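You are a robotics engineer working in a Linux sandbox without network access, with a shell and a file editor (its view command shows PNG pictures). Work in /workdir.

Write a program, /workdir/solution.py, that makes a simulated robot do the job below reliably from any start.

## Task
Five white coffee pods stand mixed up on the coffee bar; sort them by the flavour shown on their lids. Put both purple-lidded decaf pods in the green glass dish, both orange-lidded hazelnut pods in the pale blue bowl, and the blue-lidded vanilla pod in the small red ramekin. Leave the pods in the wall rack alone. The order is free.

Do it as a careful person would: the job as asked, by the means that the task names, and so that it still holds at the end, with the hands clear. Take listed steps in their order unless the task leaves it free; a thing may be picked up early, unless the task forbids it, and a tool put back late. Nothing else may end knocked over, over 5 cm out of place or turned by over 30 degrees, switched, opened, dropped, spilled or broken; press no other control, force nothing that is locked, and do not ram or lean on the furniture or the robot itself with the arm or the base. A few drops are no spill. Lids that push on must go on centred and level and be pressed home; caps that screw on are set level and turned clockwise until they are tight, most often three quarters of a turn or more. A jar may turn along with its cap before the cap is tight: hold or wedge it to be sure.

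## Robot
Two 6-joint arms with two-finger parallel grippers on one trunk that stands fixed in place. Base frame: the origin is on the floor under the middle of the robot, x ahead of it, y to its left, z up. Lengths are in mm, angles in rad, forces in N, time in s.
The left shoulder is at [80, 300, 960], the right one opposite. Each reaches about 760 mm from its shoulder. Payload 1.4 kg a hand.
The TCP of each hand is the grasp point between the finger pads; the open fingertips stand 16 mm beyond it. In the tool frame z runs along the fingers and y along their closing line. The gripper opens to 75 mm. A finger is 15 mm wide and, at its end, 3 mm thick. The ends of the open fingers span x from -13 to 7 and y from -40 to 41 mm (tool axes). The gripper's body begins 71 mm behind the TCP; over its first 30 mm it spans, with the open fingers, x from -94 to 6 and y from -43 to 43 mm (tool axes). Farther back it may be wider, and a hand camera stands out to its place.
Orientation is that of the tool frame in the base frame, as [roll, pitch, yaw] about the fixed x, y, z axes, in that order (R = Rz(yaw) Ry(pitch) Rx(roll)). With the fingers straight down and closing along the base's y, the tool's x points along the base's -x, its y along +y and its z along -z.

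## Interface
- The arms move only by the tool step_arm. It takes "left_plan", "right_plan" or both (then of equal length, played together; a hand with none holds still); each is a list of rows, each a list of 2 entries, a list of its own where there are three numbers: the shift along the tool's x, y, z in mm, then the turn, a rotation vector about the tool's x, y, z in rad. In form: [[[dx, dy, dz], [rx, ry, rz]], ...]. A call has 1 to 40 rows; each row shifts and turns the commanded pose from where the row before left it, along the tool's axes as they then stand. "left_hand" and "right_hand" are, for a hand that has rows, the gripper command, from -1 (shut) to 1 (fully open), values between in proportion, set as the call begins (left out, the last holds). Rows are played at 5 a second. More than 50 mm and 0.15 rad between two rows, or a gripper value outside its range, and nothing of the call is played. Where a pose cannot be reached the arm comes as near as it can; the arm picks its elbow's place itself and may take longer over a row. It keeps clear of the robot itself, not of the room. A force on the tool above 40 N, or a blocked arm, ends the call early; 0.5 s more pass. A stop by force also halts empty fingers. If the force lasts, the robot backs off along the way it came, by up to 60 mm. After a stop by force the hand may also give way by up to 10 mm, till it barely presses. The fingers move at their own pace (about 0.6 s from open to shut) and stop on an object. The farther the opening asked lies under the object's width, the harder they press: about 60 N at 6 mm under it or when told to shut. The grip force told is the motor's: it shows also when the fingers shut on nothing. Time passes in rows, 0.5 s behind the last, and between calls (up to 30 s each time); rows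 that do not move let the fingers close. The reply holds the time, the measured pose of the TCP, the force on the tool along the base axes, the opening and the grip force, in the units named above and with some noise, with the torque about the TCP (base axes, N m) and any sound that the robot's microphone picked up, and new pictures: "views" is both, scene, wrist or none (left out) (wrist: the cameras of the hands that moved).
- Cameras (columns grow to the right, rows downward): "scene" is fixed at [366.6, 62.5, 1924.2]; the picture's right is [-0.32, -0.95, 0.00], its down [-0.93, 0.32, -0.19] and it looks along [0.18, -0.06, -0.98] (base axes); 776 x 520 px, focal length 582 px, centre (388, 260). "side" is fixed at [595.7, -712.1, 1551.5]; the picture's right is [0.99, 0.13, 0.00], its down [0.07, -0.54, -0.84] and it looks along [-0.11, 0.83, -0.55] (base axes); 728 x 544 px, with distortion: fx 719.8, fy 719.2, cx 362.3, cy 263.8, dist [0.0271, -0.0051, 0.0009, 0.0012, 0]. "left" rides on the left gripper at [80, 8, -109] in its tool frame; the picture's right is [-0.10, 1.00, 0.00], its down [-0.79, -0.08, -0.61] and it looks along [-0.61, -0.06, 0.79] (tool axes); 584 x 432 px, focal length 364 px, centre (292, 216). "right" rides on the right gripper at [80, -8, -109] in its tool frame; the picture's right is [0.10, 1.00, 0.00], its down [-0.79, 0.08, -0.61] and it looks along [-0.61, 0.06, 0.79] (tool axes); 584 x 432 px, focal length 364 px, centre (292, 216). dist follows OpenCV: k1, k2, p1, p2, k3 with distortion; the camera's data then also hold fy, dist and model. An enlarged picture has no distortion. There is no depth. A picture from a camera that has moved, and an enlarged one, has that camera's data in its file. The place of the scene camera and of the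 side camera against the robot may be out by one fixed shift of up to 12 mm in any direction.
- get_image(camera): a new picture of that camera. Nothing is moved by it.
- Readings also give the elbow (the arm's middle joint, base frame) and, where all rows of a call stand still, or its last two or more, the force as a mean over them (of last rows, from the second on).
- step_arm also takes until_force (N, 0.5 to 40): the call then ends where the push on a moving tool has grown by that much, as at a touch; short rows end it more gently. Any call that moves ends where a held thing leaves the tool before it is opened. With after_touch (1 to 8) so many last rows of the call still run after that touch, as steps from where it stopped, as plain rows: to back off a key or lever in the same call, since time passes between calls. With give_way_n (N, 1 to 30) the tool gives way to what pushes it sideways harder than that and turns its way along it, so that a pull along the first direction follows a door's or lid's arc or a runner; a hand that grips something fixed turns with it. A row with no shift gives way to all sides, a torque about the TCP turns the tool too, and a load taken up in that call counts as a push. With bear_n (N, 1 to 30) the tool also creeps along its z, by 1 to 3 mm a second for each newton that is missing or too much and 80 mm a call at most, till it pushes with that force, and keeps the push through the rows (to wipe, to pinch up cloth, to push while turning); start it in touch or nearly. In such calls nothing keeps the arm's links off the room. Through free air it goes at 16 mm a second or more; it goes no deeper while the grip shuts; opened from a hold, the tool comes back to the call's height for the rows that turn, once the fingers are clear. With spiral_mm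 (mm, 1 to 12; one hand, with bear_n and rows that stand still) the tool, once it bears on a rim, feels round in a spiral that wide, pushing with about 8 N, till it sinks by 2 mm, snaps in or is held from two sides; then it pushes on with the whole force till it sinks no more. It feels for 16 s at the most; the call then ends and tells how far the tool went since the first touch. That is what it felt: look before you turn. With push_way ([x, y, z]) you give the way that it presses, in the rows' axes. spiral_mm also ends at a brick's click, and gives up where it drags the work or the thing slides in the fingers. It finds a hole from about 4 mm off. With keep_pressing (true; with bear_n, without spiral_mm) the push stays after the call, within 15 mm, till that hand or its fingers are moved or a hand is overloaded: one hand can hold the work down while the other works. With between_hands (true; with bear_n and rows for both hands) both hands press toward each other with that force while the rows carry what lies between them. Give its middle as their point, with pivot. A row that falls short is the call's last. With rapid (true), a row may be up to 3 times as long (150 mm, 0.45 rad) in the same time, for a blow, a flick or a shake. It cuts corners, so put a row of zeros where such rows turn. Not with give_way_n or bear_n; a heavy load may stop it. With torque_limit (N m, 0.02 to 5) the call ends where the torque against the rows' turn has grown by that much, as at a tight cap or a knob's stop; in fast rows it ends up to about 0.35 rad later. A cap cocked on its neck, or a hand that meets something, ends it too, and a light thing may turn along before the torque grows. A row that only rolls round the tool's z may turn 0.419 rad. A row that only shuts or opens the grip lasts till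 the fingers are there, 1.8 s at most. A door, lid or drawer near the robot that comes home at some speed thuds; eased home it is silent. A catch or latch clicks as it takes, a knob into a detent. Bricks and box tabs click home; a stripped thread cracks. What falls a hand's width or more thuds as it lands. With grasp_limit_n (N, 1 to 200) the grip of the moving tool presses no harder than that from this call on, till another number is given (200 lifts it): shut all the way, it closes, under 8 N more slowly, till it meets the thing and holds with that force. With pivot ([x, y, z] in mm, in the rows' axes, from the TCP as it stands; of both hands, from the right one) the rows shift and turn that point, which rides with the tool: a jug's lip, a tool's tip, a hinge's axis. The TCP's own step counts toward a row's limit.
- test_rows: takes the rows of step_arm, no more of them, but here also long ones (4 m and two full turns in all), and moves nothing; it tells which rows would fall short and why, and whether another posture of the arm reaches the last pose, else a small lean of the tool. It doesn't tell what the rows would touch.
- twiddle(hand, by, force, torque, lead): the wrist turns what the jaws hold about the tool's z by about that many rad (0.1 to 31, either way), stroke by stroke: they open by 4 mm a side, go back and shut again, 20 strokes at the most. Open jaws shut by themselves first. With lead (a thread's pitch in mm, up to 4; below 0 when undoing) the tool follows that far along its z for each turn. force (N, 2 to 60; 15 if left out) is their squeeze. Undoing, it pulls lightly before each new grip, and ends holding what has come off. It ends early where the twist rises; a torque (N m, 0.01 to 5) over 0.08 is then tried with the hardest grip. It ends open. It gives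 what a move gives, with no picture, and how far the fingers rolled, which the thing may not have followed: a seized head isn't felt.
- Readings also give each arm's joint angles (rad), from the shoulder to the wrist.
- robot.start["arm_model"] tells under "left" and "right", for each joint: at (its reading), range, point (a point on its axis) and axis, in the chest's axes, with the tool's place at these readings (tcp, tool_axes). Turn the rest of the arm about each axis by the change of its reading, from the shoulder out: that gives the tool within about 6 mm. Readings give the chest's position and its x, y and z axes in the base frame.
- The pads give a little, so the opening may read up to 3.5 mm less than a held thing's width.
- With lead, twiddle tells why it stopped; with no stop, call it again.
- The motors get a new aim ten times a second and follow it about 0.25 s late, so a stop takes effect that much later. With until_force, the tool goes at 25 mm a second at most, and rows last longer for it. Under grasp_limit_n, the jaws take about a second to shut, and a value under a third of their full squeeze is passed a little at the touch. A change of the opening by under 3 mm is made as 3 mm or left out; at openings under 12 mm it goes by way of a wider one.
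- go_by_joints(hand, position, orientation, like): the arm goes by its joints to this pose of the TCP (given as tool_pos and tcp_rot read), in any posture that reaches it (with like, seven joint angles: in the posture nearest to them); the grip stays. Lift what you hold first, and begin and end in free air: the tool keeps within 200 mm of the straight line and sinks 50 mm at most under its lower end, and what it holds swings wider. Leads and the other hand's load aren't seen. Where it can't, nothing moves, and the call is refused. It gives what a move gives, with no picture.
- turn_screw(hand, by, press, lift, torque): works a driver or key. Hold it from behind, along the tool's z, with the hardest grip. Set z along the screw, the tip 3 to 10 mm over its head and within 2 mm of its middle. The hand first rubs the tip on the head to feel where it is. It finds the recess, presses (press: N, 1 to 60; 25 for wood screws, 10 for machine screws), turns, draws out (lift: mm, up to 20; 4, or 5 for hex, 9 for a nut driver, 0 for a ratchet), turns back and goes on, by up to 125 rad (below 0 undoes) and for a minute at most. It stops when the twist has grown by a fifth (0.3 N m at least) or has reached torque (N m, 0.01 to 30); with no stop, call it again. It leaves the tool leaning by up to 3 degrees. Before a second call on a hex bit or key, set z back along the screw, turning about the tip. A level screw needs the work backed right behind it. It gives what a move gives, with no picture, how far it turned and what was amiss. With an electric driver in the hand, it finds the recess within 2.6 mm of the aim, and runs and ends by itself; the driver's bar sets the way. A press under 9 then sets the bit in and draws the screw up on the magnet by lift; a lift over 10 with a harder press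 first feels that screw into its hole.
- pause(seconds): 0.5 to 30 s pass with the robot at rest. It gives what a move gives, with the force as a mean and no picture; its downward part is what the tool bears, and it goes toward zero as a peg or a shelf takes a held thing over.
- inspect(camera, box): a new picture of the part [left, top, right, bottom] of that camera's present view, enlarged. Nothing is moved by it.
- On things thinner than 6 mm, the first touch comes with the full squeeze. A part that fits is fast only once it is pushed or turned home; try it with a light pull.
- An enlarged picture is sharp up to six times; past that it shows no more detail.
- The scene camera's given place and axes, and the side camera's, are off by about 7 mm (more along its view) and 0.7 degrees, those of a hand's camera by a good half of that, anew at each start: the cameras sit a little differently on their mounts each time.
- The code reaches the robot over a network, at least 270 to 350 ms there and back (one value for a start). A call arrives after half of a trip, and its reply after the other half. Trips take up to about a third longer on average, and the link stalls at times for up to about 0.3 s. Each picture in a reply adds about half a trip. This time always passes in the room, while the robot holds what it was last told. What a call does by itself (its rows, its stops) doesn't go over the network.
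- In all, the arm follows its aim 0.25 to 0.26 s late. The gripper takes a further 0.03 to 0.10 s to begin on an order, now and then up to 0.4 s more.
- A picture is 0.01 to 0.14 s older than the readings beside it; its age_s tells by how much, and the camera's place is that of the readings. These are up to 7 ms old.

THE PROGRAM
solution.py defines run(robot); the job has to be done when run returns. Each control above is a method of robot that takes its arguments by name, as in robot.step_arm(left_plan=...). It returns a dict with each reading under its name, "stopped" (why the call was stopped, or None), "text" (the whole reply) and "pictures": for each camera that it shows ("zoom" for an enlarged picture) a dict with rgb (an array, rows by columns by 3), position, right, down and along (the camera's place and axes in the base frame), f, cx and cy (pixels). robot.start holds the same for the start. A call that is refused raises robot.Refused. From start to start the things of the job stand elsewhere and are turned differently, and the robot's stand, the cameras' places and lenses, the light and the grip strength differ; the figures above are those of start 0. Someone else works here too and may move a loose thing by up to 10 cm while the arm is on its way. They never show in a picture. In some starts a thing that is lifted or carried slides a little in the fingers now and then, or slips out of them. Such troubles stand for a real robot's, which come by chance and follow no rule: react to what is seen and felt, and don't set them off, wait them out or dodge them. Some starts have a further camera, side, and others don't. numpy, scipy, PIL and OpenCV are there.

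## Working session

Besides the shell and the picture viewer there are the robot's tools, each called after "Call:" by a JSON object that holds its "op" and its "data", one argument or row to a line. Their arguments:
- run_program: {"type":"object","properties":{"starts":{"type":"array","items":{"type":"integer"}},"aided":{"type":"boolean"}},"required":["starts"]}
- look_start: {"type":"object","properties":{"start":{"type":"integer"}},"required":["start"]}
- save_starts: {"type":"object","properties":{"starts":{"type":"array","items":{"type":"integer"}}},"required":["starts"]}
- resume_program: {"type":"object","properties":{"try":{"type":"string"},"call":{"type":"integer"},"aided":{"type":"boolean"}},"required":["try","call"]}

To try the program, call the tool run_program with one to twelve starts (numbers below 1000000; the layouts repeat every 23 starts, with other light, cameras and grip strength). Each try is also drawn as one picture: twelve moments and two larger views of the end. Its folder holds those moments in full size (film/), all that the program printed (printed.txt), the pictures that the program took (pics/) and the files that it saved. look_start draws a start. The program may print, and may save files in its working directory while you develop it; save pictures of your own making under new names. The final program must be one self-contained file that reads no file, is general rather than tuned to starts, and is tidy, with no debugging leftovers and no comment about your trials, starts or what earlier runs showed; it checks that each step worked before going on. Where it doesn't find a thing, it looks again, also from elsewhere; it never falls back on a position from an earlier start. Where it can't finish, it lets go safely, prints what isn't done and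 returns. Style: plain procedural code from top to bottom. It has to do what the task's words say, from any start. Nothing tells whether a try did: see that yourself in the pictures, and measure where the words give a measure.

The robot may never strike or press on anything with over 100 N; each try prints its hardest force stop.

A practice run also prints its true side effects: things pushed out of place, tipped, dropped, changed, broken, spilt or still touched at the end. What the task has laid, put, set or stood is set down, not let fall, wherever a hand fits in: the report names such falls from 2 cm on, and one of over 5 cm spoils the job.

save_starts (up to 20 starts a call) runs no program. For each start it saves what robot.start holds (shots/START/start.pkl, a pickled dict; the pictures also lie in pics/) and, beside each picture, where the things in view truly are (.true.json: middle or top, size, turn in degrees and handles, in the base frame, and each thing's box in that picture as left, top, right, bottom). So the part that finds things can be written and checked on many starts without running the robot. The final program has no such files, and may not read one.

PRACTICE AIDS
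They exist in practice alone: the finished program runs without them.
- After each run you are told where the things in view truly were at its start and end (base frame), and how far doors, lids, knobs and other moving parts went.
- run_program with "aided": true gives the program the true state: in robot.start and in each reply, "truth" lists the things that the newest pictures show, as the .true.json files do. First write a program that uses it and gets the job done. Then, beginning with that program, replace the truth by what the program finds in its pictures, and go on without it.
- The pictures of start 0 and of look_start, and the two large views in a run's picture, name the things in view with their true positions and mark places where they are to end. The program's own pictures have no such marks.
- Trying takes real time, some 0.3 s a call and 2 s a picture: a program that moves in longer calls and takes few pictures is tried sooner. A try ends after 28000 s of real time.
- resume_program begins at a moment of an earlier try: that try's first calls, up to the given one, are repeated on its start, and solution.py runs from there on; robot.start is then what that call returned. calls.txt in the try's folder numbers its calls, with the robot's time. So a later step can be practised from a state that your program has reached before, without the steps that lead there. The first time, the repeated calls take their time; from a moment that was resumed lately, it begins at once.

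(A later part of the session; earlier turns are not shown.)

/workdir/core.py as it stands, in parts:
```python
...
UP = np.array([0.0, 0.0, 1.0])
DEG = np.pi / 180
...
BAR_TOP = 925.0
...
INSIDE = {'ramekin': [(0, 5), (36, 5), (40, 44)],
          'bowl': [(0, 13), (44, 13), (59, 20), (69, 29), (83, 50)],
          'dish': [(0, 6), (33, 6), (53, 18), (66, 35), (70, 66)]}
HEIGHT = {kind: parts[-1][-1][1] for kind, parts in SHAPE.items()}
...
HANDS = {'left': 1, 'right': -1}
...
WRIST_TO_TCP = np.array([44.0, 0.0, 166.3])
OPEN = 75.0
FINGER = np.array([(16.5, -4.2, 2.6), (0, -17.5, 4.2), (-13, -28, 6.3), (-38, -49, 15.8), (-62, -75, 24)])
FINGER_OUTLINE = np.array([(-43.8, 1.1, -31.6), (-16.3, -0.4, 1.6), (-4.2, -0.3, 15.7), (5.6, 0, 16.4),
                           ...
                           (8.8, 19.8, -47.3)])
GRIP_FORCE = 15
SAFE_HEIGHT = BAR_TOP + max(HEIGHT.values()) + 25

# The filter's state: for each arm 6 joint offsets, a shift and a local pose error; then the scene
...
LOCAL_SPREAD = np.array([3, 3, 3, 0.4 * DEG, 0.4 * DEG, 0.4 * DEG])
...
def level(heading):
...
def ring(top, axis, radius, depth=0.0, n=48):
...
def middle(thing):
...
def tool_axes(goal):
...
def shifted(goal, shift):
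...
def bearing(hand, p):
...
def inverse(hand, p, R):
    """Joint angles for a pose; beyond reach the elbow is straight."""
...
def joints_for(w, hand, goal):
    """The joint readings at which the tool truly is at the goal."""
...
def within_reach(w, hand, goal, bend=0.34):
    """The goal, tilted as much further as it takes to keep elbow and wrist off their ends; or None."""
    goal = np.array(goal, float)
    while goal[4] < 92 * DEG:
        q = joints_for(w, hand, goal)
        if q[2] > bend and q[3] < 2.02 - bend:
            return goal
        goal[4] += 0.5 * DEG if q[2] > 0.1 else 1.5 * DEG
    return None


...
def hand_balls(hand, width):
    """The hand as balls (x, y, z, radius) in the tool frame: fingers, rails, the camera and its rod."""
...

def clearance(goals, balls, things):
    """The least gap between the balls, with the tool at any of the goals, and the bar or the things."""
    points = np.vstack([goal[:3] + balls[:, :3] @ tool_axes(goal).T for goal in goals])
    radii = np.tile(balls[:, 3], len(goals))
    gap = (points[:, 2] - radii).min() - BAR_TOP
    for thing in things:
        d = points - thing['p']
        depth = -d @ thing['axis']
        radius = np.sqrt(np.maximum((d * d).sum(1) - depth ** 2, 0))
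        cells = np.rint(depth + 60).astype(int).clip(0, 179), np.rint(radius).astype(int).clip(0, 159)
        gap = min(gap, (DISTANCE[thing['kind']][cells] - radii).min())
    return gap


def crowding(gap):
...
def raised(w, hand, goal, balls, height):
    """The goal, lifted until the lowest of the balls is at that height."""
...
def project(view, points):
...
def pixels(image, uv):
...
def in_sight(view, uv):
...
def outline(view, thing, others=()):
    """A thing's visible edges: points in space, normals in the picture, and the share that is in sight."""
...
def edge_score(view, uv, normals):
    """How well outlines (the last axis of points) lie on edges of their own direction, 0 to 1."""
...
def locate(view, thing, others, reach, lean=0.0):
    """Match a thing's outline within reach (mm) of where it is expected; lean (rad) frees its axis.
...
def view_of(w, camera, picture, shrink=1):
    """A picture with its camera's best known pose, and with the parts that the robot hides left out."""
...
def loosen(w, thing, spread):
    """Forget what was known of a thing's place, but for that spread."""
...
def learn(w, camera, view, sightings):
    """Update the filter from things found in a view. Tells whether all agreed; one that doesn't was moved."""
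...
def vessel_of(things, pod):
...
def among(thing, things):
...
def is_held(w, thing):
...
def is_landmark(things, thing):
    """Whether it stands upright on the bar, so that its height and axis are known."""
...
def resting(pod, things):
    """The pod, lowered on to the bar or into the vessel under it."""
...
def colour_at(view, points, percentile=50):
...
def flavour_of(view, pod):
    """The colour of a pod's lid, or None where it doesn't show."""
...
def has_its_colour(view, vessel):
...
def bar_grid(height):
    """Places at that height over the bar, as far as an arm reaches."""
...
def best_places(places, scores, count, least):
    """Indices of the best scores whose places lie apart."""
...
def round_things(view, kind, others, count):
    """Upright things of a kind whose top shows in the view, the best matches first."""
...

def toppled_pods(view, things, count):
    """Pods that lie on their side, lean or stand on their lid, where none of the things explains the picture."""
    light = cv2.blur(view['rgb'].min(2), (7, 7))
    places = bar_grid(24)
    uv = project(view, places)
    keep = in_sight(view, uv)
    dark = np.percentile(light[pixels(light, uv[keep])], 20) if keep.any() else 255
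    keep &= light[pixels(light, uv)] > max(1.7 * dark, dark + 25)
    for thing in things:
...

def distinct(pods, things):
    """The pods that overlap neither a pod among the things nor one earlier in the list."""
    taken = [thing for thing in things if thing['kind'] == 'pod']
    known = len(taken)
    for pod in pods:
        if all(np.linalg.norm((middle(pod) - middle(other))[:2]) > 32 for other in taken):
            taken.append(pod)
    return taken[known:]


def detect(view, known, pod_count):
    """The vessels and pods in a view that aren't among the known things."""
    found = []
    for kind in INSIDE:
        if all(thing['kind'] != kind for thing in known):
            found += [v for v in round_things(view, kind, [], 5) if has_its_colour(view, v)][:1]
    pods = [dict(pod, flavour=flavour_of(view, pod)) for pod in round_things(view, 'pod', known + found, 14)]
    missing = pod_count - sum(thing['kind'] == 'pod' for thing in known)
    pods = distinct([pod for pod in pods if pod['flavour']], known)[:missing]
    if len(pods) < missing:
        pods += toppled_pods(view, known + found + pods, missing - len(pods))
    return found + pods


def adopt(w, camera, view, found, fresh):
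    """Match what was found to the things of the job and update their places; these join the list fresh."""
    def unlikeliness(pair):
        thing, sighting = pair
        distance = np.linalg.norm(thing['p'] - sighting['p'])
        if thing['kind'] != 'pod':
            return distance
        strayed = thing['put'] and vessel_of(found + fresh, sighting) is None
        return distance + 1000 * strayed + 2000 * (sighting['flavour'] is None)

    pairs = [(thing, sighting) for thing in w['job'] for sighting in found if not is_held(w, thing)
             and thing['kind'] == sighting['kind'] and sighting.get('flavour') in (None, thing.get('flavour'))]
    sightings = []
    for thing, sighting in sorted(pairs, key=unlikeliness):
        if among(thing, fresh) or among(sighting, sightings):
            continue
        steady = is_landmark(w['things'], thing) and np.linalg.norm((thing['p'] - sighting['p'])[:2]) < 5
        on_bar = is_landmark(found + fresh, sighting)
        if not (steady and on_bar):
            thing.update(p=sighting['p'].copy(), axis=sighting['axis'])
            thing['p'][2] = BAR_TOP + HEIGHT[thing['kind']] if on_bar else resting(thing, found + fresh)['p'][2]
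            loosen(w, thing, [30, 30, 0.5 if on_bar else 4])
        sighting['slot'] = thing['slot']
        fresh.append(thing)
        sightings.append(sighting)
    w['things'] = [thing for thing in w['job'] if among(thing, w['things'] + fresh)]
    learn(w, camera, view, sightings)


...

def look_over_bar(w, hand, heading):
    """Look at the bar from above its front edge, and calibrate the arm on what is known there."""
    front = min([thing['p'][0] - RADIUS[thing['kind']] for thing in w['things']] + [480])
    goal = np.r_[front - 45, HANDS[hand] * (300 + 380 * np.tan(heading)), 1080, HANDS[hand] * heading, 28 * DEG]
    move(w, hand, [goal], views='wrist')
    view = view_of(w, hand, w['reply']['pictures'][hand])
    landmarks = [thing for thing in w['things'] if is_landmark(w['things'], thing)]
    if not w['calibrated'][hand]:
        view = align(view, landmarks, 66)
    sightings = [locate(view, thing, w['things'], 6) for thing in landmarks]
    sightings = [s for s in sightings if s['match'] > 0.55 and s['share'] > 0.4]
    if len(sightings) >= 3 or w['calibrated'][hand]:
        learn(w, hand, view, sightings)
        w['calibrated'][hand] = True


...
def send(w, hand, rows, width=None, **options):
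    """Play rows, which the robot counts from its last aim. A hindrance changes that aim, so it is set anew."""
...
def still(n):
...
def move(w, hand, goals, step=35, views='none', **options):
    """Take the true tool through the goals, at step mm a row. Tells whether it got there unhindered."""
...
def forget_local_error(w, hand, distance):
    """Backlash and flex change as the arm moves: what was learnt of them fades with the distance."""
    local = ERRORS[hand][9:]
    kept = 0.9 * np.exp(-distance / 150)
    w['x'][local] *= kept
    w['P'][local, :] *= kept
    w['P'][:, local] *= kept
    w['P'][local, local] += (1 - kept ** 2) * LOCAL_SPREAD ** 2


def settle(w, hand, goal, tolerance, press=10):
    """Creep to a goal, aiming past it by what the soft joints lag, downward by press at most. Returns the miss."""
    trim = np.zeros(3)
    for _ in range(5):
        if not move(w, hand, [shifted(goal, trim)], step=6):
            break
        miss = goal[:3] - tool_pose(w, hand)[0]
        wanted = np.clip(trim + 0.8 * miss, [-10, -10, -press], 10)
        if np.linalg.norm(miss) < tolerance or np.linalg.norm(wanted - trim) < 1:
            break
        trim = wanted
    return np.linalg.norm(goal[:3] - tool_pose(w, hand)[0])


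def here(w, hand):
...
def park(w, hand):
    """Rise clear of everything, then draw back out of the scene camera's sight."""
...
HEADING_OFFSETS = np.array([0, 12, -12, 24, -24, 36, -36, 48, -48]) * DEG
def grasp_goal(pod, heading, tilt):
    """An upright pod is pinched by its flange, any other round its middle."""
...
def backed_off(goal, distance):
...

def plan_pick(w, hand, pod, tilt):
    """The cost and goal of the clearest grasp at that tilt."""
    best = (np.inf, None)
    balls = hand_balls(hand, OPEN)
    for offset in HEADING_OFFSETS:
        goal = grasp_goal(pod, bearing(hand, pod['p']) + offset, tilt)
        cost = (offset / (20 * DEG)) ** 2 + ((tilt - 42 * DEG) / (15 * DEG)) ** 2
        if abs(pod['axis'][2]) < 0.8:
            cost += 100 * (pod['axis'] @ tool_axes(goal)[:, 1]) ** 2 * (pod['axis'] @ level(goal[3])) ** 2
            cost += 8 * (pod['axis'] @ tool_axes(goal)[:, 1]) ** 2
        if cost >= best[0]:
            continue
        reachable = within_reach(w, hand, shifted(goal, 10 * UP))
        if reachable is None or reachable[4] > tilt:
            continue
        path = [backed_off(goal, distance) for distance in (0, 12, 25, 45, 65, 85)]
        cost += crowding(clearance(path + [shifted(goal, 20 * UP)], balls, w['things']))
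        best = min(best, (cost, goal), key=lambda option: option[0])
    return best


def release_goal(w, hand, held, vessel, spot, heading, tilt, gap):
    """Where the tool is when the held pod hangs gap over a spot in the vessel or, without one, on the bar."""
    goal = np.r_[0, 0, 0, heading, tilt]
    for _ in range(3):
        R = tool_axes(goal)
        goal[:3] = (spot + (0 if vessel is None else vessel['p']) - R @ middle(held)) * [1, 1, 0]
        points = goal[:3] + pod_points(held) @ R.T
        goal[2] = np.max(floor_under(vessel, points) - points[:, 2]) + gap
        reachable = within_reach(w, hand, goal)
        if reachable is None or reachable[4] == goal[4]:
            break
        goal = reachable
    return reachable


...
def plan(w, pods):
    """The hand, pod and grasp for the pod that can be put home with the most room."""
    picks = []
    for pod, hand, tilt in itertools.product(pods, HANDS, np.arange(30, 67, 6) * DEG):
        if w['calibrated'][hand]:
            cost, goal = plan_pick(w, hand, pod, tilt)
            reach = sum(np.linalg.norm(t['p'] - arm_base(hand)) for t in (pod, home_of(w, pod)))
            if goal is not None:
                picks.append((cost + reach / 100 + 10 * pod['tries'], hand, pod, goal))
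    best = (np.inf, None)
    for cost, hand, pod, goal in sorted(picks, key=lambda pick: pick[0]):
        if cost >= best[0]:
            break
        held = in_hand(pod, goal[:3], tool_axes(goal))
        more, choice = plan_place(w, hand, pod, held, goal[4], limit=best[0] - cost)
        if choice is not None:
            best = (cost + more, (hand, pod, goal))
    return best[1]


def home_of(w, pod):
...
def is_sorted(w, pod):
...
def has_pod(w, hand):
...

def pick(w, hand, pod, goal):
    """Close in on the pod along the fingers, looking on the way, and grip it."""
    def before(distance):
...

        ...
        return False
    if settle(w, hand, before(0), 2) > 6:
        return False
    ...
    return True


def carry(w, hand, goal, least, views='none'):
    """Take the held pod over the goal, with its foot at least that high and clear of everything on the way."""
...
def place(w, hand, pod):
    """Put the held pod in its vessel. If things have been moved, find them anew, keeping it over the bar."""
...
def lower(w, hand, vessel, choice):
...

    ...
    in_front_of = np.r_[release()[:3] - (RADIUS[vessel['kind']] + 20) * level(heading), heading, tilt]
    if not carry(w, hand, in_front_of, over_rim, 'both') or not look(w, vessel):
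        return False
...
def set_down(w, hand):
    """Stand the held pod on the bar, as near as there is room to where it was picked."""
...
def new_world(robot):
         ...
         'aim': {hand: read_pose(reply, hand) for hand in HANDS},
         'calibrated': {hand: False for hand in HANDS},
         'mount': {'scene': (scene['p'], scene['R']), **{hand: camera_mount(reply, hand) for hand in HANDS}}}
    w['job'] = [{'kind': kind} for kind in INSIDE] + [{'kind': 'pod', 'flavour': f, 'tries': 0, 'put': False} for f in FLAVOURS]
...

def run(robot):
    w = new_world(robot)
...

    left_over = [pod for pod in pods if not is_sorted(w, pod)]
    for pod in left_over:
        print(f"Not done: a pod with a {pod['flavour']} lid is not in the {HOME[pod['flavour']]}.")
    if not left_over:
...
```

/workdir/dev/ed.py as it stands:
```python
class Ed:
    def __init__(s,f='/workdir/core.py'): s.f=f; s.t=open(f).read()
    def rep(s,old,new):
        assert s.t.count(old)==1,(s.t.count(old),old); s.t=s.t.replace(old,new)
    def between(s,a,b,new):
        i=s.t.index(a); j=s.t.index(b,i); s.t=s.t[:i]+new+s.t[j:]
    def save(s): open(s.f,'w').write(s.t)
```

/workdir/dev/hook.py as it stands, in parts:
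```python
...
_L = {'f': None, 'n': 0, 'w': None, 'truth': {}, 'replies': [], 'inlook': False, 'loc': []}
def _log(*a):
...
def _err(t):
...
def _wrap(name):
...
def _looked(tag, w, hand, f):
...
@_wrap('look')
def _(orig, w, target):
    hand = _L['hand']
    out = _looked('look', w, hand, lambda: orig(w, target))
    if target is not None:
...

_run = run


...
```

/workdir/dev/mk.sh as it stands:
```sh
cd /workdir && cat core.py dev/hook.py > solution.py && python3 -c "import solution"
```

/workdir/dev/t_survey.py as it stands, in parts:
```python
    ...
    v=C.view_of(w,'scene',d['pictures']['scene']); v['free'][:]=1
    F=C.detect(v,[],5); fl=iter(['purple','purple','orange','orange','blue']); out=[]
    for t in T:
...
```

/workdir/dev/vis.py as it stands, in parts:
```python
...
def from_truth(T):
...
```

View /workdir/dev/out.png

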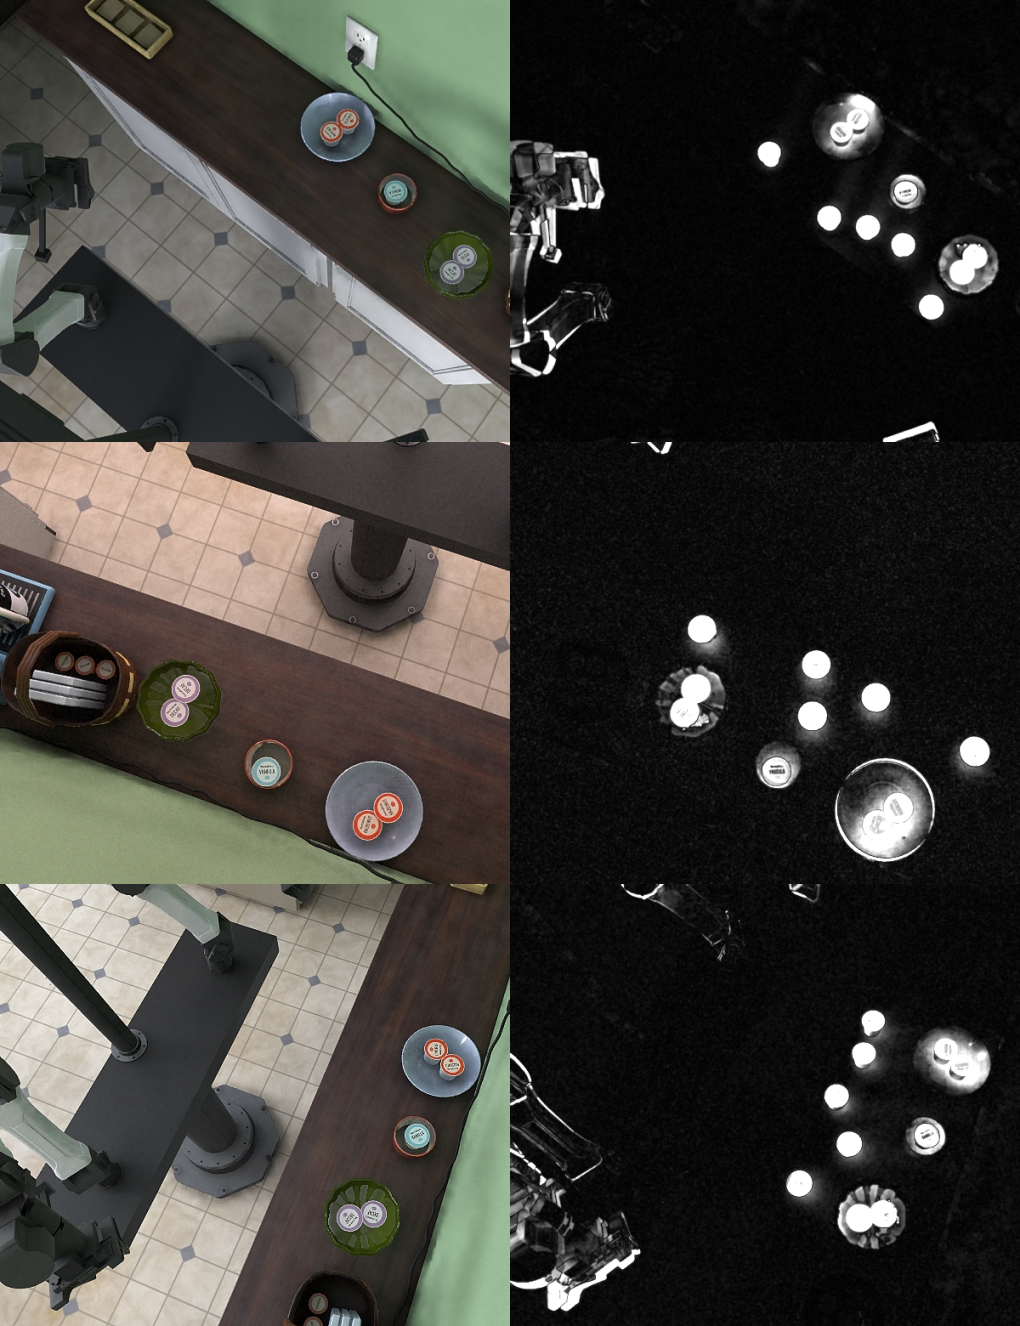

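```bash
cd /workdir && cp core.py dev/core_011.py && python3 - <<'EOF'
import sys; sys.path.insert(0,'dev')
from ed import Ed
e=Ed()
# A. true slack
e.rep('''        q = joints_for(w, hand, goal)
        if q[2] > bend and q[3] < 2.02 - bend:
            return goal
        goal[4] += 0.5 * DEG if q[2] > 0.1 else 1.5 * DEG
''','''        q = joints_for(w, hand, goal)
        if q[2] > bend and q[3] < 2.02 - bend and inverse(hand, goal[:3], tool_axes(goal))[2] > bend - 0.04:
            return goal
        goal[4] += 0.5 * DEG if q[2] > 0.1 else 1.5 * DEG
''')
e.rep('''tilted as much further as it takes to keep elbow and wrist off their ends; or None."""''',
      '''tilted further till the wrist and the elbow, as read and in truth, are off their ends; or None."""''')
# D. toppled pods
e.between('def toppled_pods(','def distinct(','''def toppled_axes(n):
    """The axes of a pod that lies on its side, leans or stands on its lid."""
    return [np.cos(rise) * level(heading) + np.sin(rise) * UP for rise, count in ((9 * DEG, n), (50 * DEG, n // 2))
            for heading in np.arange(count) * 2 * np.pi / count] + [-UP]


def posed_pod(centre, axis):
    return {'kind': 'pod', 'p': centre + axis * HEIGHT['pod'] / 2, 'axis': axis}


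def toppled_pods(view, first, things):
    """Pods that aren't upright, where the view has changed since the first and shows something white."""
    places = bar_grid(24)
    uv = project(view, places)
    seen = in_sight(view, uv) & in_sight(first, uv)
    cells = pixels(view['free'], uv)
    light = cv2.blur(view['rgb'].min(2), (7, 7))[cells]
    change = cv2.blur(np.linalg.norm(view['lab'] - first['lab'], axis=2), (11, 11))[cells]
    dark = np.percentile(light[seen], 20)
    keep = seen & (change > 7) & (light > max(1.7 * dark, dark + 25))
    for thing in things:
        if thing['kind'] == 'pod':
            keep &= np.linalg.norm((places - middle(thing))[:, :2], axis=1) > 30
    places, axes = places[keep], toppled_axes(24)
    scores = np.zeros((len(places), len(axes)))
    tiles = np.floor(places[:, :2] / 80)
    unmasked = dict(view, free=np.ones_like(view['free']))
    for tile in np.unique(tiles, axis=0):
        inside = (tiles == tile).all(1)
        centre = places[inside].mean(0)
        for k, axis in enumerate(axes):
            points, normals, share = outline(unmasked, posed_pod(centre, axis))
            if share > 0.5:
                scores[inside, k] = edge_score(view, project(view, points - centre + places[inside, None]), normals)
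    found = []
    for i in best_places(places, scores.max(1), 8, 0.35):
        pod = locate(view, resting(posed_pod(places[i], axes[np.argmax(scores[i])]), things), things, 6, 0.15)
        if pod['match'] > 0.65 and pod['share'] > 0.5:
            found.append(dict(pod, flavour=None, match=pod['match'] + scores[i].max()))
    return distinct(sorted(found, key=lambda pod: -pod['match']), things)


''')
e.between('def detect(','def adopt(','''def detect(view, known):
    """The vessels and upright pods in a view that aren't among the known things."""
    found = []
    for kind in INSIDE:
        if all(thing['kind'] != kind for thing in known):
            found += [v for v in round_things(view, kind, [], 5) if has_its_colour(view, v)][:1]
    pods = [dict(pod, flavour=flavour_of(view, pod)) for pod in round_things(view, 'pod', known + found, 14)]
    return found + distinct([pod for pod in pods if pod['flavour']], known)


''')
e.between('def adopt(','def look_over_bar(','''def adopt(w, camera, view, found, wanted, fresh):
    """Match what was found to the wanted things and update their places; these join the list fresh."""
    def unlikeliness(pair):
        thing, sighting = pair
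        strayed = thing.get('put', False) and vessel_of(found + fresh, sighting) is None
        return np.linalg.norm(thing['p'] - sighting['p']) + 1000 * strayed

    pairs = [(thing, sighting) for thing in wanted for sighting in found
             if thing['kind'] == sighting['kind'] and sighting.get('flavour') in (None, thing.get('flavour'))]
    sightings = []
    for thing, sighting in sorted(pairs, key=unlikeliness):
        if among(thing, fresh) or among(sighting, sightings):
            continue
        steady = is_landmark(w['things'], thing) and np.linalg.norm((thing['p'] - sighting['p'])[:2]) < 5
        on_bar = is_landmark(found + fresh, sighting)
        if not (steady and on_bar):
            thing.update(p=sighting['p'].copy(), axis=sighting['axis'])
            thing['p'][2] = BAR_TOP + HEIGHT[thing['kind']] if on_bar else resting(thing, found + fresh)['p'][2]
            loosen(w, thing, [30, 30, 0.5 if on_bar else 4])
        sighting['slot'] = thing['slot']
        fresh.append(thing)
        sightings.append(sighting)
    w['things'] = [thing for thing in w['job'] if among(thing, w['things'] + fresh)]
    learn(w, camera, view, sightings)


def survey(w, thorough=False):
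    """Find everything anew; what the scene camera doesn't show is sought with the hand cameras.

    A pod that was put home may lie there unseen: only a thorough survey goes looking for it."""
    known, fresh = w['things'], []

    def missing():
        return [thing for thing in w['job'] if not among(thing, fresh) and not is_held(w, thing)]

    def out_of_sight(thing):
        return among(thing, known) and outline(scene, thing)[2] < 0.5

    for _ in range(2):
        if missing():
            scene = view_of(w, 'scene', w['robot'].get_image(camera='scene')['pictures']['scene'])
            adopt(w, 'scene', scene, detect(scene, fresh), missing(), fresh)
    first = w.setdefault('first scene', scene)
    lost = [thing for thing in missing() if thing['kind'] == 'pod' and not out_of_sight(thing)]
    if lost:
        adopt(w, 'scene', scene, toppled_pods(scene, first, fresh)[:len(lost)], lost, fresh)
    for heading, hand in itertools.product((-20, 15), HANDS):
        if w['held'] is None and fresh and any(thorough or not thing.get('put') for thing in missing()):
            w['things'] = list(fresh)
            look_over_bar(w, hand, heading * DEG)
            view = view_of(w, hand, w['reply']['pictures'][hand], 2)
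            adopt(w, hand, view, detect(view, fresh), missing(), fresh)
            park(w, hand)
    hidden = [thing for thing in missing() if thing.get('put') or out_of_sight(thing)]
    w['things'] = fresh + ([] if thorough else hidden)


def look(w, hand, target):
    """Refine the estimate from the last pictures. Tells whether everything in sight is still in its place.

    If not, the arm may be at fault as well as the things, so it is trusted less from then on."""
    in_place = True
    for camera, picture in w['reply']['pictures'].items():
        view = view_of(w, camera, picture)
        sightings = []
        for thing in w['things']:
            landmark = is_landmark(w['things'], thing)
            if not landmark and (thing is not target or camera == 'scene'):
                continue
            reach, least_match, least_share = (12, 0.45, 0.25) if thing is target else (8, 0.3, 0.85)
            s = locate(view, thing, w['things'], reach * w['doubt'].get(camera, 1), 0 if landmark else 0.1)
            if s['match'] > 0.55 and s['share'] > 0.25:
                sightings.append(s)
            elif s['match'] < least_match and s['share'] > least_share:
                in_place = False
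        in_place &= learn(w, camera, view, sightings)
    if not in_place:
        w['doubt'][hand] = min(1.4 * w['doubt'][hand], 2)
    return in_place


''')
e.rep('''(1 - kept ** 2) * LOCAL_SPREAD ** 2''','''(1 - kept ** 2) * (LOCAL_SPREAD * w['doubt'][hand]) ** 2''')
e.rep('''         'calibrated': {hand: False for hand in HANDS},
''','''         'calibrated': {hand: False for hand in HANDS}, 'doubt': {hand: 1 for hand in HANDS},
''')
# C. settle
e.rep('''    for _ in range(5):
        if not move(w, hand, [shifted(goal, trim)], step=6):''','''    for attempt in range(6):
        if not move(w, hand, [shifted(goal, trim)], step=6):''')
e.rep('''np.linalg.norm(miss) < tolerance or''','''np.linalg.norm(miss) < tolerance + 0.6 * attempt or''')
# E. narrow opening
e.between('def plan_pick(','def release_goal(','''def plan_pick(w, hand, pod, tilt):
    """The cost, goal and opening of the clearest grasp at that tilt."""
    best = (np.inf, None, None)
    for width, offset in itertools.product((OPEN, NARROW), HEADING_OFFSETS):
        goal = grasp_goal(pod, bearing(hand, pod['p']) + offset, tilt)
        cost = (offset / (20 * DEG)) ** 2 + ((tilt - 42 * DEG) / (15 * DEG)) ** 2
        if abs(pod['axis'][2]) < 0.8:
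            along, across = pod['axis'] @ level(goal[3]), pod['axis'] @ tool_axes(goal)[:, 1]
            cost += (100 * along ** 2 + 8) * across ** 2
        if cost >= best[0]:
            continue
        reachable = within_reach(w, hand, shifted(goal, 10 * UP))
        if reachable is None or reachable[4] > tilt:
            continue
        path = [backed_off(goal, distance) for distance in (0, 12, 25, 45, 65, 85)] + [shifted(goal, 20 * UP)]
        balls = hand_balls(hand, width)
        cost += crowding(clearance(path, balls, [thing for thing in w['things'] if thing is not pod]))
        cost += crowding(clearance(path, balls, [pod], -np.inf))
        best = min(best, (cost, goal, width), key=lambda option: option[0])
    return best


''')
e.rep('''def clearance(goals, balls, things):''','''def clearance(goals, balls, things, floor=BAR_TOP):''')
e.rep('''.min() - BAR_TOP''','''.min() - floor''')
e.rep('''OPEN = 75.0
''','''OPEN, NARROW = 75.0, 61.0
''')
e.rep('''            cost, goal = plan_pick(w, hand, pod, tilt)''','''            cost, goal, width = plan_pick(w, hand, pod, tilt)''')
e.rep('''10 * pod['tries'], hand, pod, goal))''','''10 * pod['tries'], hand, pod, goal, width))''')
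e.rep('''    for cost, hand, pod, goal in sorted(picks''','''    for cost, hand, pod, goal, width in sorted(picks''')
e.rep('''(cost + more, (hand, pod, goal))''','''(cost + more, (hand, pod, goal, width))''')
e.rep('''"""The hand, pod and grasp for the pod''','''"""The hand, pod, grasp and opening for the pod''')
e.between('def pick(','    if settle(w, hand, before(0), 2) > 6:','''def study(w, hand, pod):
    """Find how a toppled pod lies, from the last hand picture."""
    view = view_of(w, hand, w['reply']['pictures'][hand])
    others = [thing for thing in w['things'] if thing is not pod]
    guesses = [resting(posed_pod(middle(pod), axis), others) for axis in toppled_axes(12) + [pod['axis'], UP]]
    found = max((locate(view, guess, others, 12, 0.2) for guess in guesses), key=lambda s: s['match'])
    if found['match'] > 0.55:
        pod.update(p=found['p'], axis=found['axis'])
        loosen(w, pod, [8, 8, 4])


def pick(w, hand, pod, goal, width):
    """Close in on the pod along the fingers, looking on the way, and grip it."""
    def before(distance):
        return backed_off(grasp_goal(pod, *goal[3:]), distance)

    target = vessel_of(w['things'], pod) or pod
    above = raised(w, hand, before(85), hand_balls(hand, OPEN), SAFE_HEIGHT)
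    if not move(w, hand, [above, before(85)], views='both', width=width):
        return False
    if target is pod and not is_landmark(w['things'], pod):
        study(w, hand, pod)
        _, goal, width = plan_pick(w, hand, pod, goal[4])
        if goal is None or not move(w, hand, [before(85)], step=18, views='both', width=width):
            return False
    if not look(w, hand, target):
        return False
    if not move(w, hand, [before(38)], step=12, views='wrist') or not look(w, hand, target):
        return False
    if not move(w, hand, [before(38), before(4)], step=8, views='wrist') or not look(w, hand, target):
        return False
''')
e.t=e.t.replace('look(w, vessel)','look(w, hand, vessel)')
# G. main loop
e.between('def run(robot):','''    left_over =''','''def next_step(w):
    """Survey the bar and choose what to pick. Before giving up, survey it thoroughly."""
    for thorough in (False, True):
        survey(w, thorough)
        step = plan(w, [pod for pod in w['things'] if pod['kind'] == 'pod' and pod['tries'] < MOST_TRIES
                        and home_of(w, pod) and not is_sorted(w, pod)])
        if step is not None:
            return step
    return None


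def run(robot):
    w = new_world(robot)
    for hand in HANDS:
        move(w, hand, [shifted(here(w, hand), [-25, 0, 95])])
        park(w, hand)
    survey(w)
    for hand in HANDS:
        for heading in (-20, -30, -8):
            if not w['calibrated'][hand]:
                look_over_bar(w, hand, heading * DEG)
        park(w, hand)

    step = next_step(w)
    while step is not None:
        hand, pod, goal, width = step
        pod['tries'] += 1
        if pick(w, hand, pod, goal, width) and not place(w, hand, pod) and has_pod(w, hand):
            set_down(w, hand)
        w['held'] = None
        park(w, hand)
        step = next_step(w)

''')
e.rep('''[pod for pod in pods if not is_sorted(w, pod)]''','''[pod for pod in w['job'] if pod['kind'] == 'pod' and not is_sorted(w, pod)]''')
e.rep('''lid is not in the''','''lid is not seen in the''')
e.rep('''GRIP_FORCE = 15
''','''GRIP_FORCE = 15
MOST_TRIES = 7
''')
e.save()
h=Ed('dev/hook.py')
h.rep('''def _(orig, w, target):
    hand = _L['hand']
    out = _looked('look', w, hand, lambda: orig(w, target))''','''def _(orig, w, hand, target):
    out = _looked('look', w, hand, lambda: orig(w, hand, target))''')
h.rep('''_run = run
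''','''@_wrap('study')
def _(orig, w, hand, pod):
    a = pod['axis'].copy()
    _looked('study', w, hand, lambda: orig(w, hand, pod))
    _log('   axis', a * 100, '->', pod['axis'] * 100, _err(pod))


_run = run
''')
h.save()
EOF
cat dev/mk.sh; cat > dev/drop.py <<'EOF'


# ---- recovery experiment: the first time each pod is carried it is let go on the way
_rng = np.random.default_rng(int(_tm.time() * 1000) % 100000)


@_wrap('lower')
def _(orig, w, hand, vessel, choice):
    pod = w['held']['pod']
    if pod.get('tested'):
        return orig(w, hand, vessel, choice)
    pod['tested'] = True
    a = here(w, hand)
    b = release_goal(w, hand, w['held'], vessel, *choice)
    frac, roll = _rng.choice([0.15, 0.25, 0.35, 0.95]), _rng.choice([-1.1, -0.6, 0, 0.6, 1.1])
    goal = a + frac * (b - a)
    goal[2] = a[2]
    carry(w, hand, goal, vessel['p'][2] + 14 if frac > 0.5 else 985)
    _log('DROP', frac, roll)
    send(w, hand, [[[0, 0, 0], [0, 0, roll / 8]]] * 8)
    send(w, hand, still(4), width=75)
    send(w, hand, [[[0, 0, 0], [0, 0, -roll / 8]]] * 8)
    send(w, hand, still(4), width=0)
    return False
EOF
sh dev/mk.sh && cat dev/drop.py >> solution.py && sed -i 's/C.detect(v,\[\],5)/C.detect(v,[])/' dev/t_survey.py && python3 dev/t_survey.py 0 3 && python3 -c "import solution"
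```

```text
cd /workdir && cat core.py dev/hook.py > solution.py && python3 -c "import solution"
0 8 pur:1.00 dis:0.86 pur:1.00 ora:1.00 bow:1.00 ora:1.00 blu:1.00 ram:0.94 [[2.0, 0.0, -2.0], [-7.0, 5.0, 3.0]] 0.4 1.0
1 8 pur:1.00 dis:0.77 pur:0.97 ora:1.00 bow:1.00 ora:1.00 blu:1.00 ram:1.00 [[1.0, -1.0, -1.0], [3.0, 2.0, -2.0]] 0.2 1.0
2 9 pur:1.00 dis:0.53 pur:1.00 ora:1.00 bow:1.00 ora:0.87 blu:1.00 ram:0.78 [[1.0, -1.0, -4.0], [-5.0, 4.0, 2.0]] 0.2 1.1
```

```bash
cd /workdir && cat > dev/t_extra.py <<'EOF'
import sys,pickle,json; sys.path.insert(0,'.'); sys.path.insert(0,'dev')
import core as C, numpy as np, cv2
from vis import from_truth
class Rb: pass
for s in range(*map(int,sys.argv[1:4])):
    d=pickle.load(open(f'shots/{s}/start.pkl','rb')); T=from_truth(json.load(open(f'shots/{s}/pics/000_scene.true.json')))
    rb=Rb(); rb.start=d; w=C.new_world(rb)
    v=C.view_of(w,'scene',d['pictures']['scene']); v['free'][:]=1
    F=C.detect(v,[])
    for f in F:
        if not any(f['kind']==t['kind'] and np.linalg.norm(f['p']-t['p'])<35 for t in T):
            u=C.project(v,f['p']).astype(int)
            print(s,f['kind'],f.get('flavour'),f['p'].round(),'%.2f %.2f'%(f['match'],f['share']),'white',C.colour_at(v,C.ring(f['p'],f['axis'],14),70).round(),'| true:',[(round(float(g['match']),2),int(C.colour_at(v,C.ring(g['p'],g['axis'],14),70).min())) for g in F if g['kind']=='pod' and g is not f][:5],flush=True)
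EOF
python3 dev/t_extra.py 0 40 2 & python3 dev/t_extra.py 1 40 2; wait
```

```text
2 pod orange [ 586. -354.  963.] 0.57 1.00 white [93. 88. 81.] | true: [(1.0, 184), (1.0, 217), (1.0, 208), (1.0, 187), (0.87, 162)]
18 pod orange [ 584. -365.  966.] 0.62 1.00 white [91. 89. 72.] | true: [(1.0, 157), (1.0, 152), (1.0, 185), (1.0, 159), (1.0, 182)]
19 pod orange [ 620. -328.  968.] 0.65 1.00 white [93. 81. 75.] | true: [(1.0, 180), (1.0, 179), (1.0, 205), (0.97, 227), (0.92, 230)]
19 pod orange [ 626. -366.  968.] 0.62 1.00 white [101.  89.  85.] | true: [(1.0, 180), (1.0, 179), (1.0, 205), (0.97, 227), (0.92, 230)]
32 pod orange [ 666. -364.  968.] 0.63 1.00 white [92. 87. 78.] | true: [(1.0, 200), (0.95, 229), (0.86, 204), (0.83, 231), (0.72, 151)]
35 pod purple [ 570. -514.  974.] 0.64 1.00 white [ 88.  99. 101.] | true: [(1.0, 124), (1.0, 185), (1.0, 159), (0.97, 176), (0.87, 155)]
37 pod orange [ 599. -384.  967.] 0.65 1.00 white [105. 103.  90.] | true: [(1.0, 193), (1.0, 207), (1.0, 229), (1.0, 209), (1.0, 216)]
37 pod orange [ 619. -458.  968.] 0.61 1.00 white [94. 98. 84.] | true: [(1.0, 193), (1.0, 207), (1.0, 229), (1.0, 209), (1.0, 216)]
```

```bash
cd /workdir && python3 - <<'EOF'
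import sys; sys.path.insert(0,'dev')
from ed import Ed
e=Ed()
e.between('def adopt(','        steady = is_landmark','''def adopt(w, camera, view, found, wanted, fresh):
    """Match what was found, best first, to the wanted things and update their places; these join the list fresh."""
    def unlikeliness(thing):
        strayed = thing.get('put', False) and vessel_of(found + fresh, sighting) is None
        return np.linalg.norm(thing['p'] - sighting['p']) + 1000 * strayed

    sightings = []
    for sighting in found:
        alike = [thing for thing in wanted if thing['kind'] == sighting['kind'] and not among(thing, fresh)
                 and sighting.get('flavour') in (None, thing.get('flavour'))]
        if not alike:
            continue
        thing = min(alike, key=unlikeliness)
''')
e.rep('''def toppled_pods(view, first, things):''','''def has_changed(view, first, places):
    """Whether the view differs from the first one at these places."""
    change = cv2.blur(np.linalg.norm(view['lab'] - first['lab'], axis=2), (11, 11))
    return change[pixels(change, project(view, places))] > 7


def toppled_pods(view, first, things):''')
e.between('''    seen = in_sight(view, uv) & in_sight(first, uv)''','''    for thing in things:
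        if thing['kind'] == 'pod':
            keep &=''','''    keep = in_sight(view, uv)
    light = cv2.blur(view['rgb'].min(2), (7, 7))[pixels(view['free'], uv)]
    dark = np.percentile(light[keep], 20)
    keep &= has_changed(view, first, places) & (light > max(1.7 * dark, dark + 25))
''')
e.rep('''    for _ in range(2):
        if missing():
            scene = view_of(w, 'scene', w['robot'].get_image(camera='scene')['pictures']['scene'])
            adopt(w, 'scene', scene, detect(scene, fresh), missing(), fresh)
    first = w.setdefault('first scene', scene)
''','''    def is_clutter(sighting):
        """It was there all along, yet is nothing of the job."""
        return (known and sighting['kind'] == 'pod' and not has_changed(scene, first, sighting['p'])
                and all(np.linalg.norm(sighting['p'] - thing['p']) > 15 for thing in w['job']))

    for _ in range(2):
        if missing():
            scene = view_of(w, 'scene', w['robot'].get_image(camera='scene')['pictures']['scene'])
            first = w.setdefault('first scene', scene)
            adopt(w, 'scene', scene, [s for s in detect(scene, fresh) if not is_clutter(s)], missing(), fresh)
''')
e.rep('''toppled_pods(scene, first, fresh)[:len(lost)], lost''','''toppled_pods(scene, first, fresh), lost''')
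e.rep('''    return name if clear and white.max() > 90 else None''','''    return name if clear and white.mean() > 95 else None''')
e.save()
EOF
sh dev/mk.sh && cat dev/drop.py >> solution.py && python3 -c "import solution"
```

```text
(no output)
```

Call:
{"op": "run_program", "data": {
  "starts": [16,17,18],
  "aided": true
}}

```text
start 16: the program ran to its end; ended at 418 s after 159 calls; force stops 0; side effects: pod was dropped, not set down; coffee pod was let fall 7 cm into its place; picture: runs/012_start16/film.png
truly, at the start (base frame, mm): coffee pod middle [481.0, -100.0, 947.0], turned 127.0 degrees; candy dish middle [610.0, -215.0, 958.0], turned -90.0 degrees; coffee pod middle [482.0, -223.0, 947.0], turned 144.0 degrees; coffee pod middle [509.0, 147.0, 947.0], turned -108.0 degrees; cereal bowl middle [686.0, 159.0, 950.0], turned 82.0 degrees; coffee pod middle [554.0, 314.0, 947.0], turned -88.0 degrees; coffee pod middle [509.0, 49.0, 947.0], turned -29.0 degrees; ramekin middle [680.0, -53.0, 948.0], turned -99.0 degrees; creamer cup middle [603.0, -369.0, 945.0], turned -90.0 degrees; creamer cup middle [609.0, -409.0, 945.0], turned -50.0 degrees; creamer cup middle [614.0, -447.0, 945.0], turned -10.0 degrees; sachet basket middle [640.0, -400.0, 1040.0], turned -82.0 degrees; sweetener pack middle [642.0, -400.0, 998.0], turned -82.0 degrees; sweetener pack middle [659.0, -400.0, 1002.0], turned -82.0 degrees; sweetener pack middle [675.0, -400.0, 1006.0], turned -82.0 degrees; tall mug middle [564.0, -570.0, 1024.0], turned -94.0 degrees
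truly, at the end (base frame, mm): coffee pod middle [588.0, -216.0, 953.0], turned 158.0 degrees; candy dish middle [610.0, -215.0, 958.0], turned -90.0 degrees; coffee pod middle [628.0, -210.0, 954.0], turned 33.0 degrees; coffee pod middle [660.0, 165.0, 959.0], turned -24.0 degrees; cereal bowl middle [686.0, 159.0, 950.0], turned 82.0 degrees; coffee pod middle [712.0, 149.0, 959.0], turned -22.0 degrees; coffee pod middle [684.0, -51.0, 951.0], turned -75.0 degrees; ramekin middle [680.0, -53.0, 948.0], turned -99.0 degrees; brew key middle [504.0, -553.0, 1159.0], slid to -0.0 (shut 0.0, open 2.0); tall mug middle [564.0, -570.0, 1024.0], turned -94.0 degrees; creamer cup middle [603.0, -369.0, 945.0], turned -90.0 degrees; creamer cup middle [609.0, -409.0, 945.0], turned -50.0 degrees; creamer cup middle [614.0, -447.0, 945.0], turned -10.0 degrees; brewer lid middle [568.0, -590.0, 1228.0], turned to -0.0 degrees (shut 0.0, open 88.0); cup size dial middle [511.0, -683.0, 955.0], turned to 0.0 degrees (shut 0.0, open 120.0); sweetener pack middle [642.0, -400.0, 998.0], turned -82.0 degrees
truly, parts that move: brew key slides from 0 (shut) to 2 (open) mm: -0 at the start, -0 to -0 on the way, -0 at the end; brewer lid turns from 0 (shut) to 88 (open) degrees: -0 at the start, -0 to -0 on the way, -0 at the end; cup size dial turns from 0 (shut) to 120 (open) degrees: 0 at the start, 0 to 0 on the way, 0 at the end
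place failed at call 22
place failed at call 37
place failed at call 53
place failed at call 68
place failed at call 83
All five pods are sorted.

start 17: the program ran to its end; ended at 736 s after 266 calls; force stops 0; side effects: pod on the floor; pod was dropped, not set down; coffee pod was let fall 7 cm into its place; picture: runs/012_start17/film.png
truly, at the start (base frame, mm): coffee pod middle [542.0, -114.0, 947.0], turned -20.0 degrees; candy dish middle [610.0, -265.0, 958.0], turned -90.0 degrees; coffee pod middle [468.0, -272.0, 947.0], turned 74.0 degrees; coffee pod middle [560.0, -19.0, 947.0], turned 52.0 degrees; cereal bowl middle [660.0, 110.0, 950.0], turned -90.0 degrees; coffee pod middle [636.0, 241.0, 947.0], turned 28.0 degrees; coffee pod middle [464.0, -107.0, 947.0], turned -14.0 degrees; ramekin middle [653.0, -79.0, 948.0], turned 3.0 degrees; creamer cup middle [603.0, -419.0, 945.0], turned -90.0 degrees; creamer cup middle [609.0, -459.0, 945.0], turned -50.0 degrees; creamer cup middle [614.0, -497.0, 945.0], turned -10.0 degrees; sachet basket middle [640.0, -450.0, 1040.0], turned -82.0 degrees; sweetener pack middle [642.0, -450.0, 998.0], turned -82.0 degrees; sweetener pack middle [659.0, -450.0, 1002.0], turned -82.0 degrees; sweetener pack middle [675.0, -450.0, 1006.0], turned -82.0 degrees; left coffee cupboard door middle [470.0, -240.0, 492.0], turned to 0.0 degrees (shut 0.0, open 105.0)
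truly, at the end (base frame, mm): coffee pod middle [625.0, -281.0, 955.0], turned 18.0 degrees; candy dish middle [610.0, -265.0, 958.0], turned -90.0 degrees; coffee pod middle [557.0, 95.0, 21.0], turned 103.0 degrees; coffee pod middle [595.0, -254.0, 954.0], turned 58.0 degrees; cereal bowl middle [660.0, 110.0, 950.0], turned -90.0 degrees; coffee pod middle [683.0, 111.0, 959.0], turned -111.0 degrees; coffee pod middle [658.0, -73.0, 952.0], turned 95.0 degrees; ramekin middle [653.0, -80.0, 948.0], turned 2.0 degrees; brew key middle [504.0, -603.0, 1159.0], slid to -0.0 (shut 0.0, open 2.0); creamer cup middle [603.0, -419.0, 945.0], turned -90.0 degrees; tall mug middle [564.0, -620.0, 1024.0], turned -94.0 degrees; creamer cup middle [609.0, -459.0, 945.0], turned -50.0 degrees; creamer cup middle [614.0, -497.0, 945.0], turned -10.0 degrees; sweetener pack middle [642.0, -450.0, 998.0], turned -82.0 degrees; sachet basket middle [640.0, -450.0, 1040.0], turned -82.0 degrees; brewer lid middle [568.0, -640.0, 1228.0], turned to -0.0 degrees (shut 0.0, open 88.0)
truly, parts that move: left coffee cupboard door turns from 0 (shut) to 105 (open) degrees: 0 at the start, 0 to 0 on the way, 0 at the end; brew key slides from 0 (shut) to 2 (open) mm: -0 at the start, -0 to -0 on the way, -0 at the end; brewer lid turns from 0 (shut) to 88 (open) degrees: -0 at the start, -0 to -0 on the way, -0 at the end
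place failed at call 22
place failed at call 45
place failed at call 68
place failed at call 92
place failed at call 115
pick failed at call 200
pick failed at call 209
pick failed at call 237
pick failed at call 242
pick failed at call 247
pick failed at call 252
pick failed at call 257
Not done: a pod with a orange lid is not seen in the bowl.

start 18: the program ran to its end; ended at 448 s after 171 calls; force stops 0; side effects: coffee pod was let fall 4 cm into its place; picture: runs/012_start18/film.png
truly, at the start (base frame, mm): coffee pod middle [591.0, -12.0, 947.0], turned 146.0 degrees; candy dish middle [610.0, -215.0, 958.0], turned -90.0 degrees; coffee pod middle [475.0, -190.0, 947.0], turned -31.0 degrees; coffee pod middle [489.0, 114.0, 947.0], turned 172.0 degrees; cereal bowl middle [677.0, 196.0, 950.0], turned 110.0 degrees; coffee pod middle [508.0, 305.0, 947.0], turned -71.0 degrees; coffee pod middle [501.0, -8.0, 947.0], turned 122.0 degrees; ramekin middle [680.0, -30.0, 948.0], turned -90.0 degrees; creamer cup middle [603.0, -369.0, 945.0], turned -90.0 degrees; creamer cup middle [609.0, -409.0, 945.0], turned -50.0 degrees; creamer cup middle [614.0, -447.0, 945.0], turned -10.0 degrees; sachet basket middle [640.0, -400.0, 1040.0], turned -82.0 degrees; sweetener pack middle [642.0, -400.0, 998.0], turned -82.0 degrees; sweetener pack middle [659.0, -400.0, 1002.0], turned -82.0 degrees; sweetener pack middle [675.0, -400.0, 1006.0], turned -82.0 degrees; mug cupboard right door middle [470.0, 335.0, 492.0], turned to 0.0 degrees (shut 0.0, open 105.0)
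truly, at the end (base frame, mm): coffee pod middle [596.0, -233.0, 953.0], turned 60.0 degrees; candy dish middle [610.0, -215.0, 958.0], turned -90.0 degrees; coffee pod middle [622.0, -194.0, 953.0], turned -84.0 degrees; coffee pod middle [701.0, 188.0, 960.0], turned 145.0 degrees; cereal bowl middle [677.0, 196.0, 950.0], turned 110.0 degrees; coffee pod middle [652.0, 200.0, 960.0], turned -91.0 degrees; coffee pod middle [673.0, -30.0, 951.0], turned 164.0 degrees; ramekin middle [680.0, -30.0, 948.0], turned -90.0 degrees; tall mug middle [564.0, -570.0, 1024.0], turned -94.0 degrees; creamer cup middle [603.0, -369.0, 945.0], turned -90.0 degrees; creamer cup middle [609.0, -409.0, 945.0], turned -50.0 degrees; creamer cup middle [614.0, -447.0, 945.0], turned -10.0 degrees; brewer lid middle [568.0, -590.0, 1228.0], turned to -0.0 degrees (shut 0.0, open 88.0); sweetener pack middle [642.0, -400.0, 998.0], turned -82.0 degrees; sachet basket middle [640.0, -400.0, 1040.0], turned -82.0 degrees; sweetener pack middle [659.0, -400.0, 1002.0], turned -82.0 degrees
truly, parts that move: mug cupboard right door turns from 0 (shut) to 105 (open) degrees: 0 at the start, 0 to 0 on the way, 0 at the end; left coffee cupboard door turns from 0 (shut) to 105 (open) degrees: 0 at the start, 0 to 0 on the way, 0 at the end; brewer lid turns from 0 (shut) to 88 (open) degrees: -0 at the start, -0 to -0 on the way, -0 at the end
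place failed at call 22
place failed at call 37
place failed at call 52
place failed at call 67
place failed at call 83
All five pods are sorted.
```

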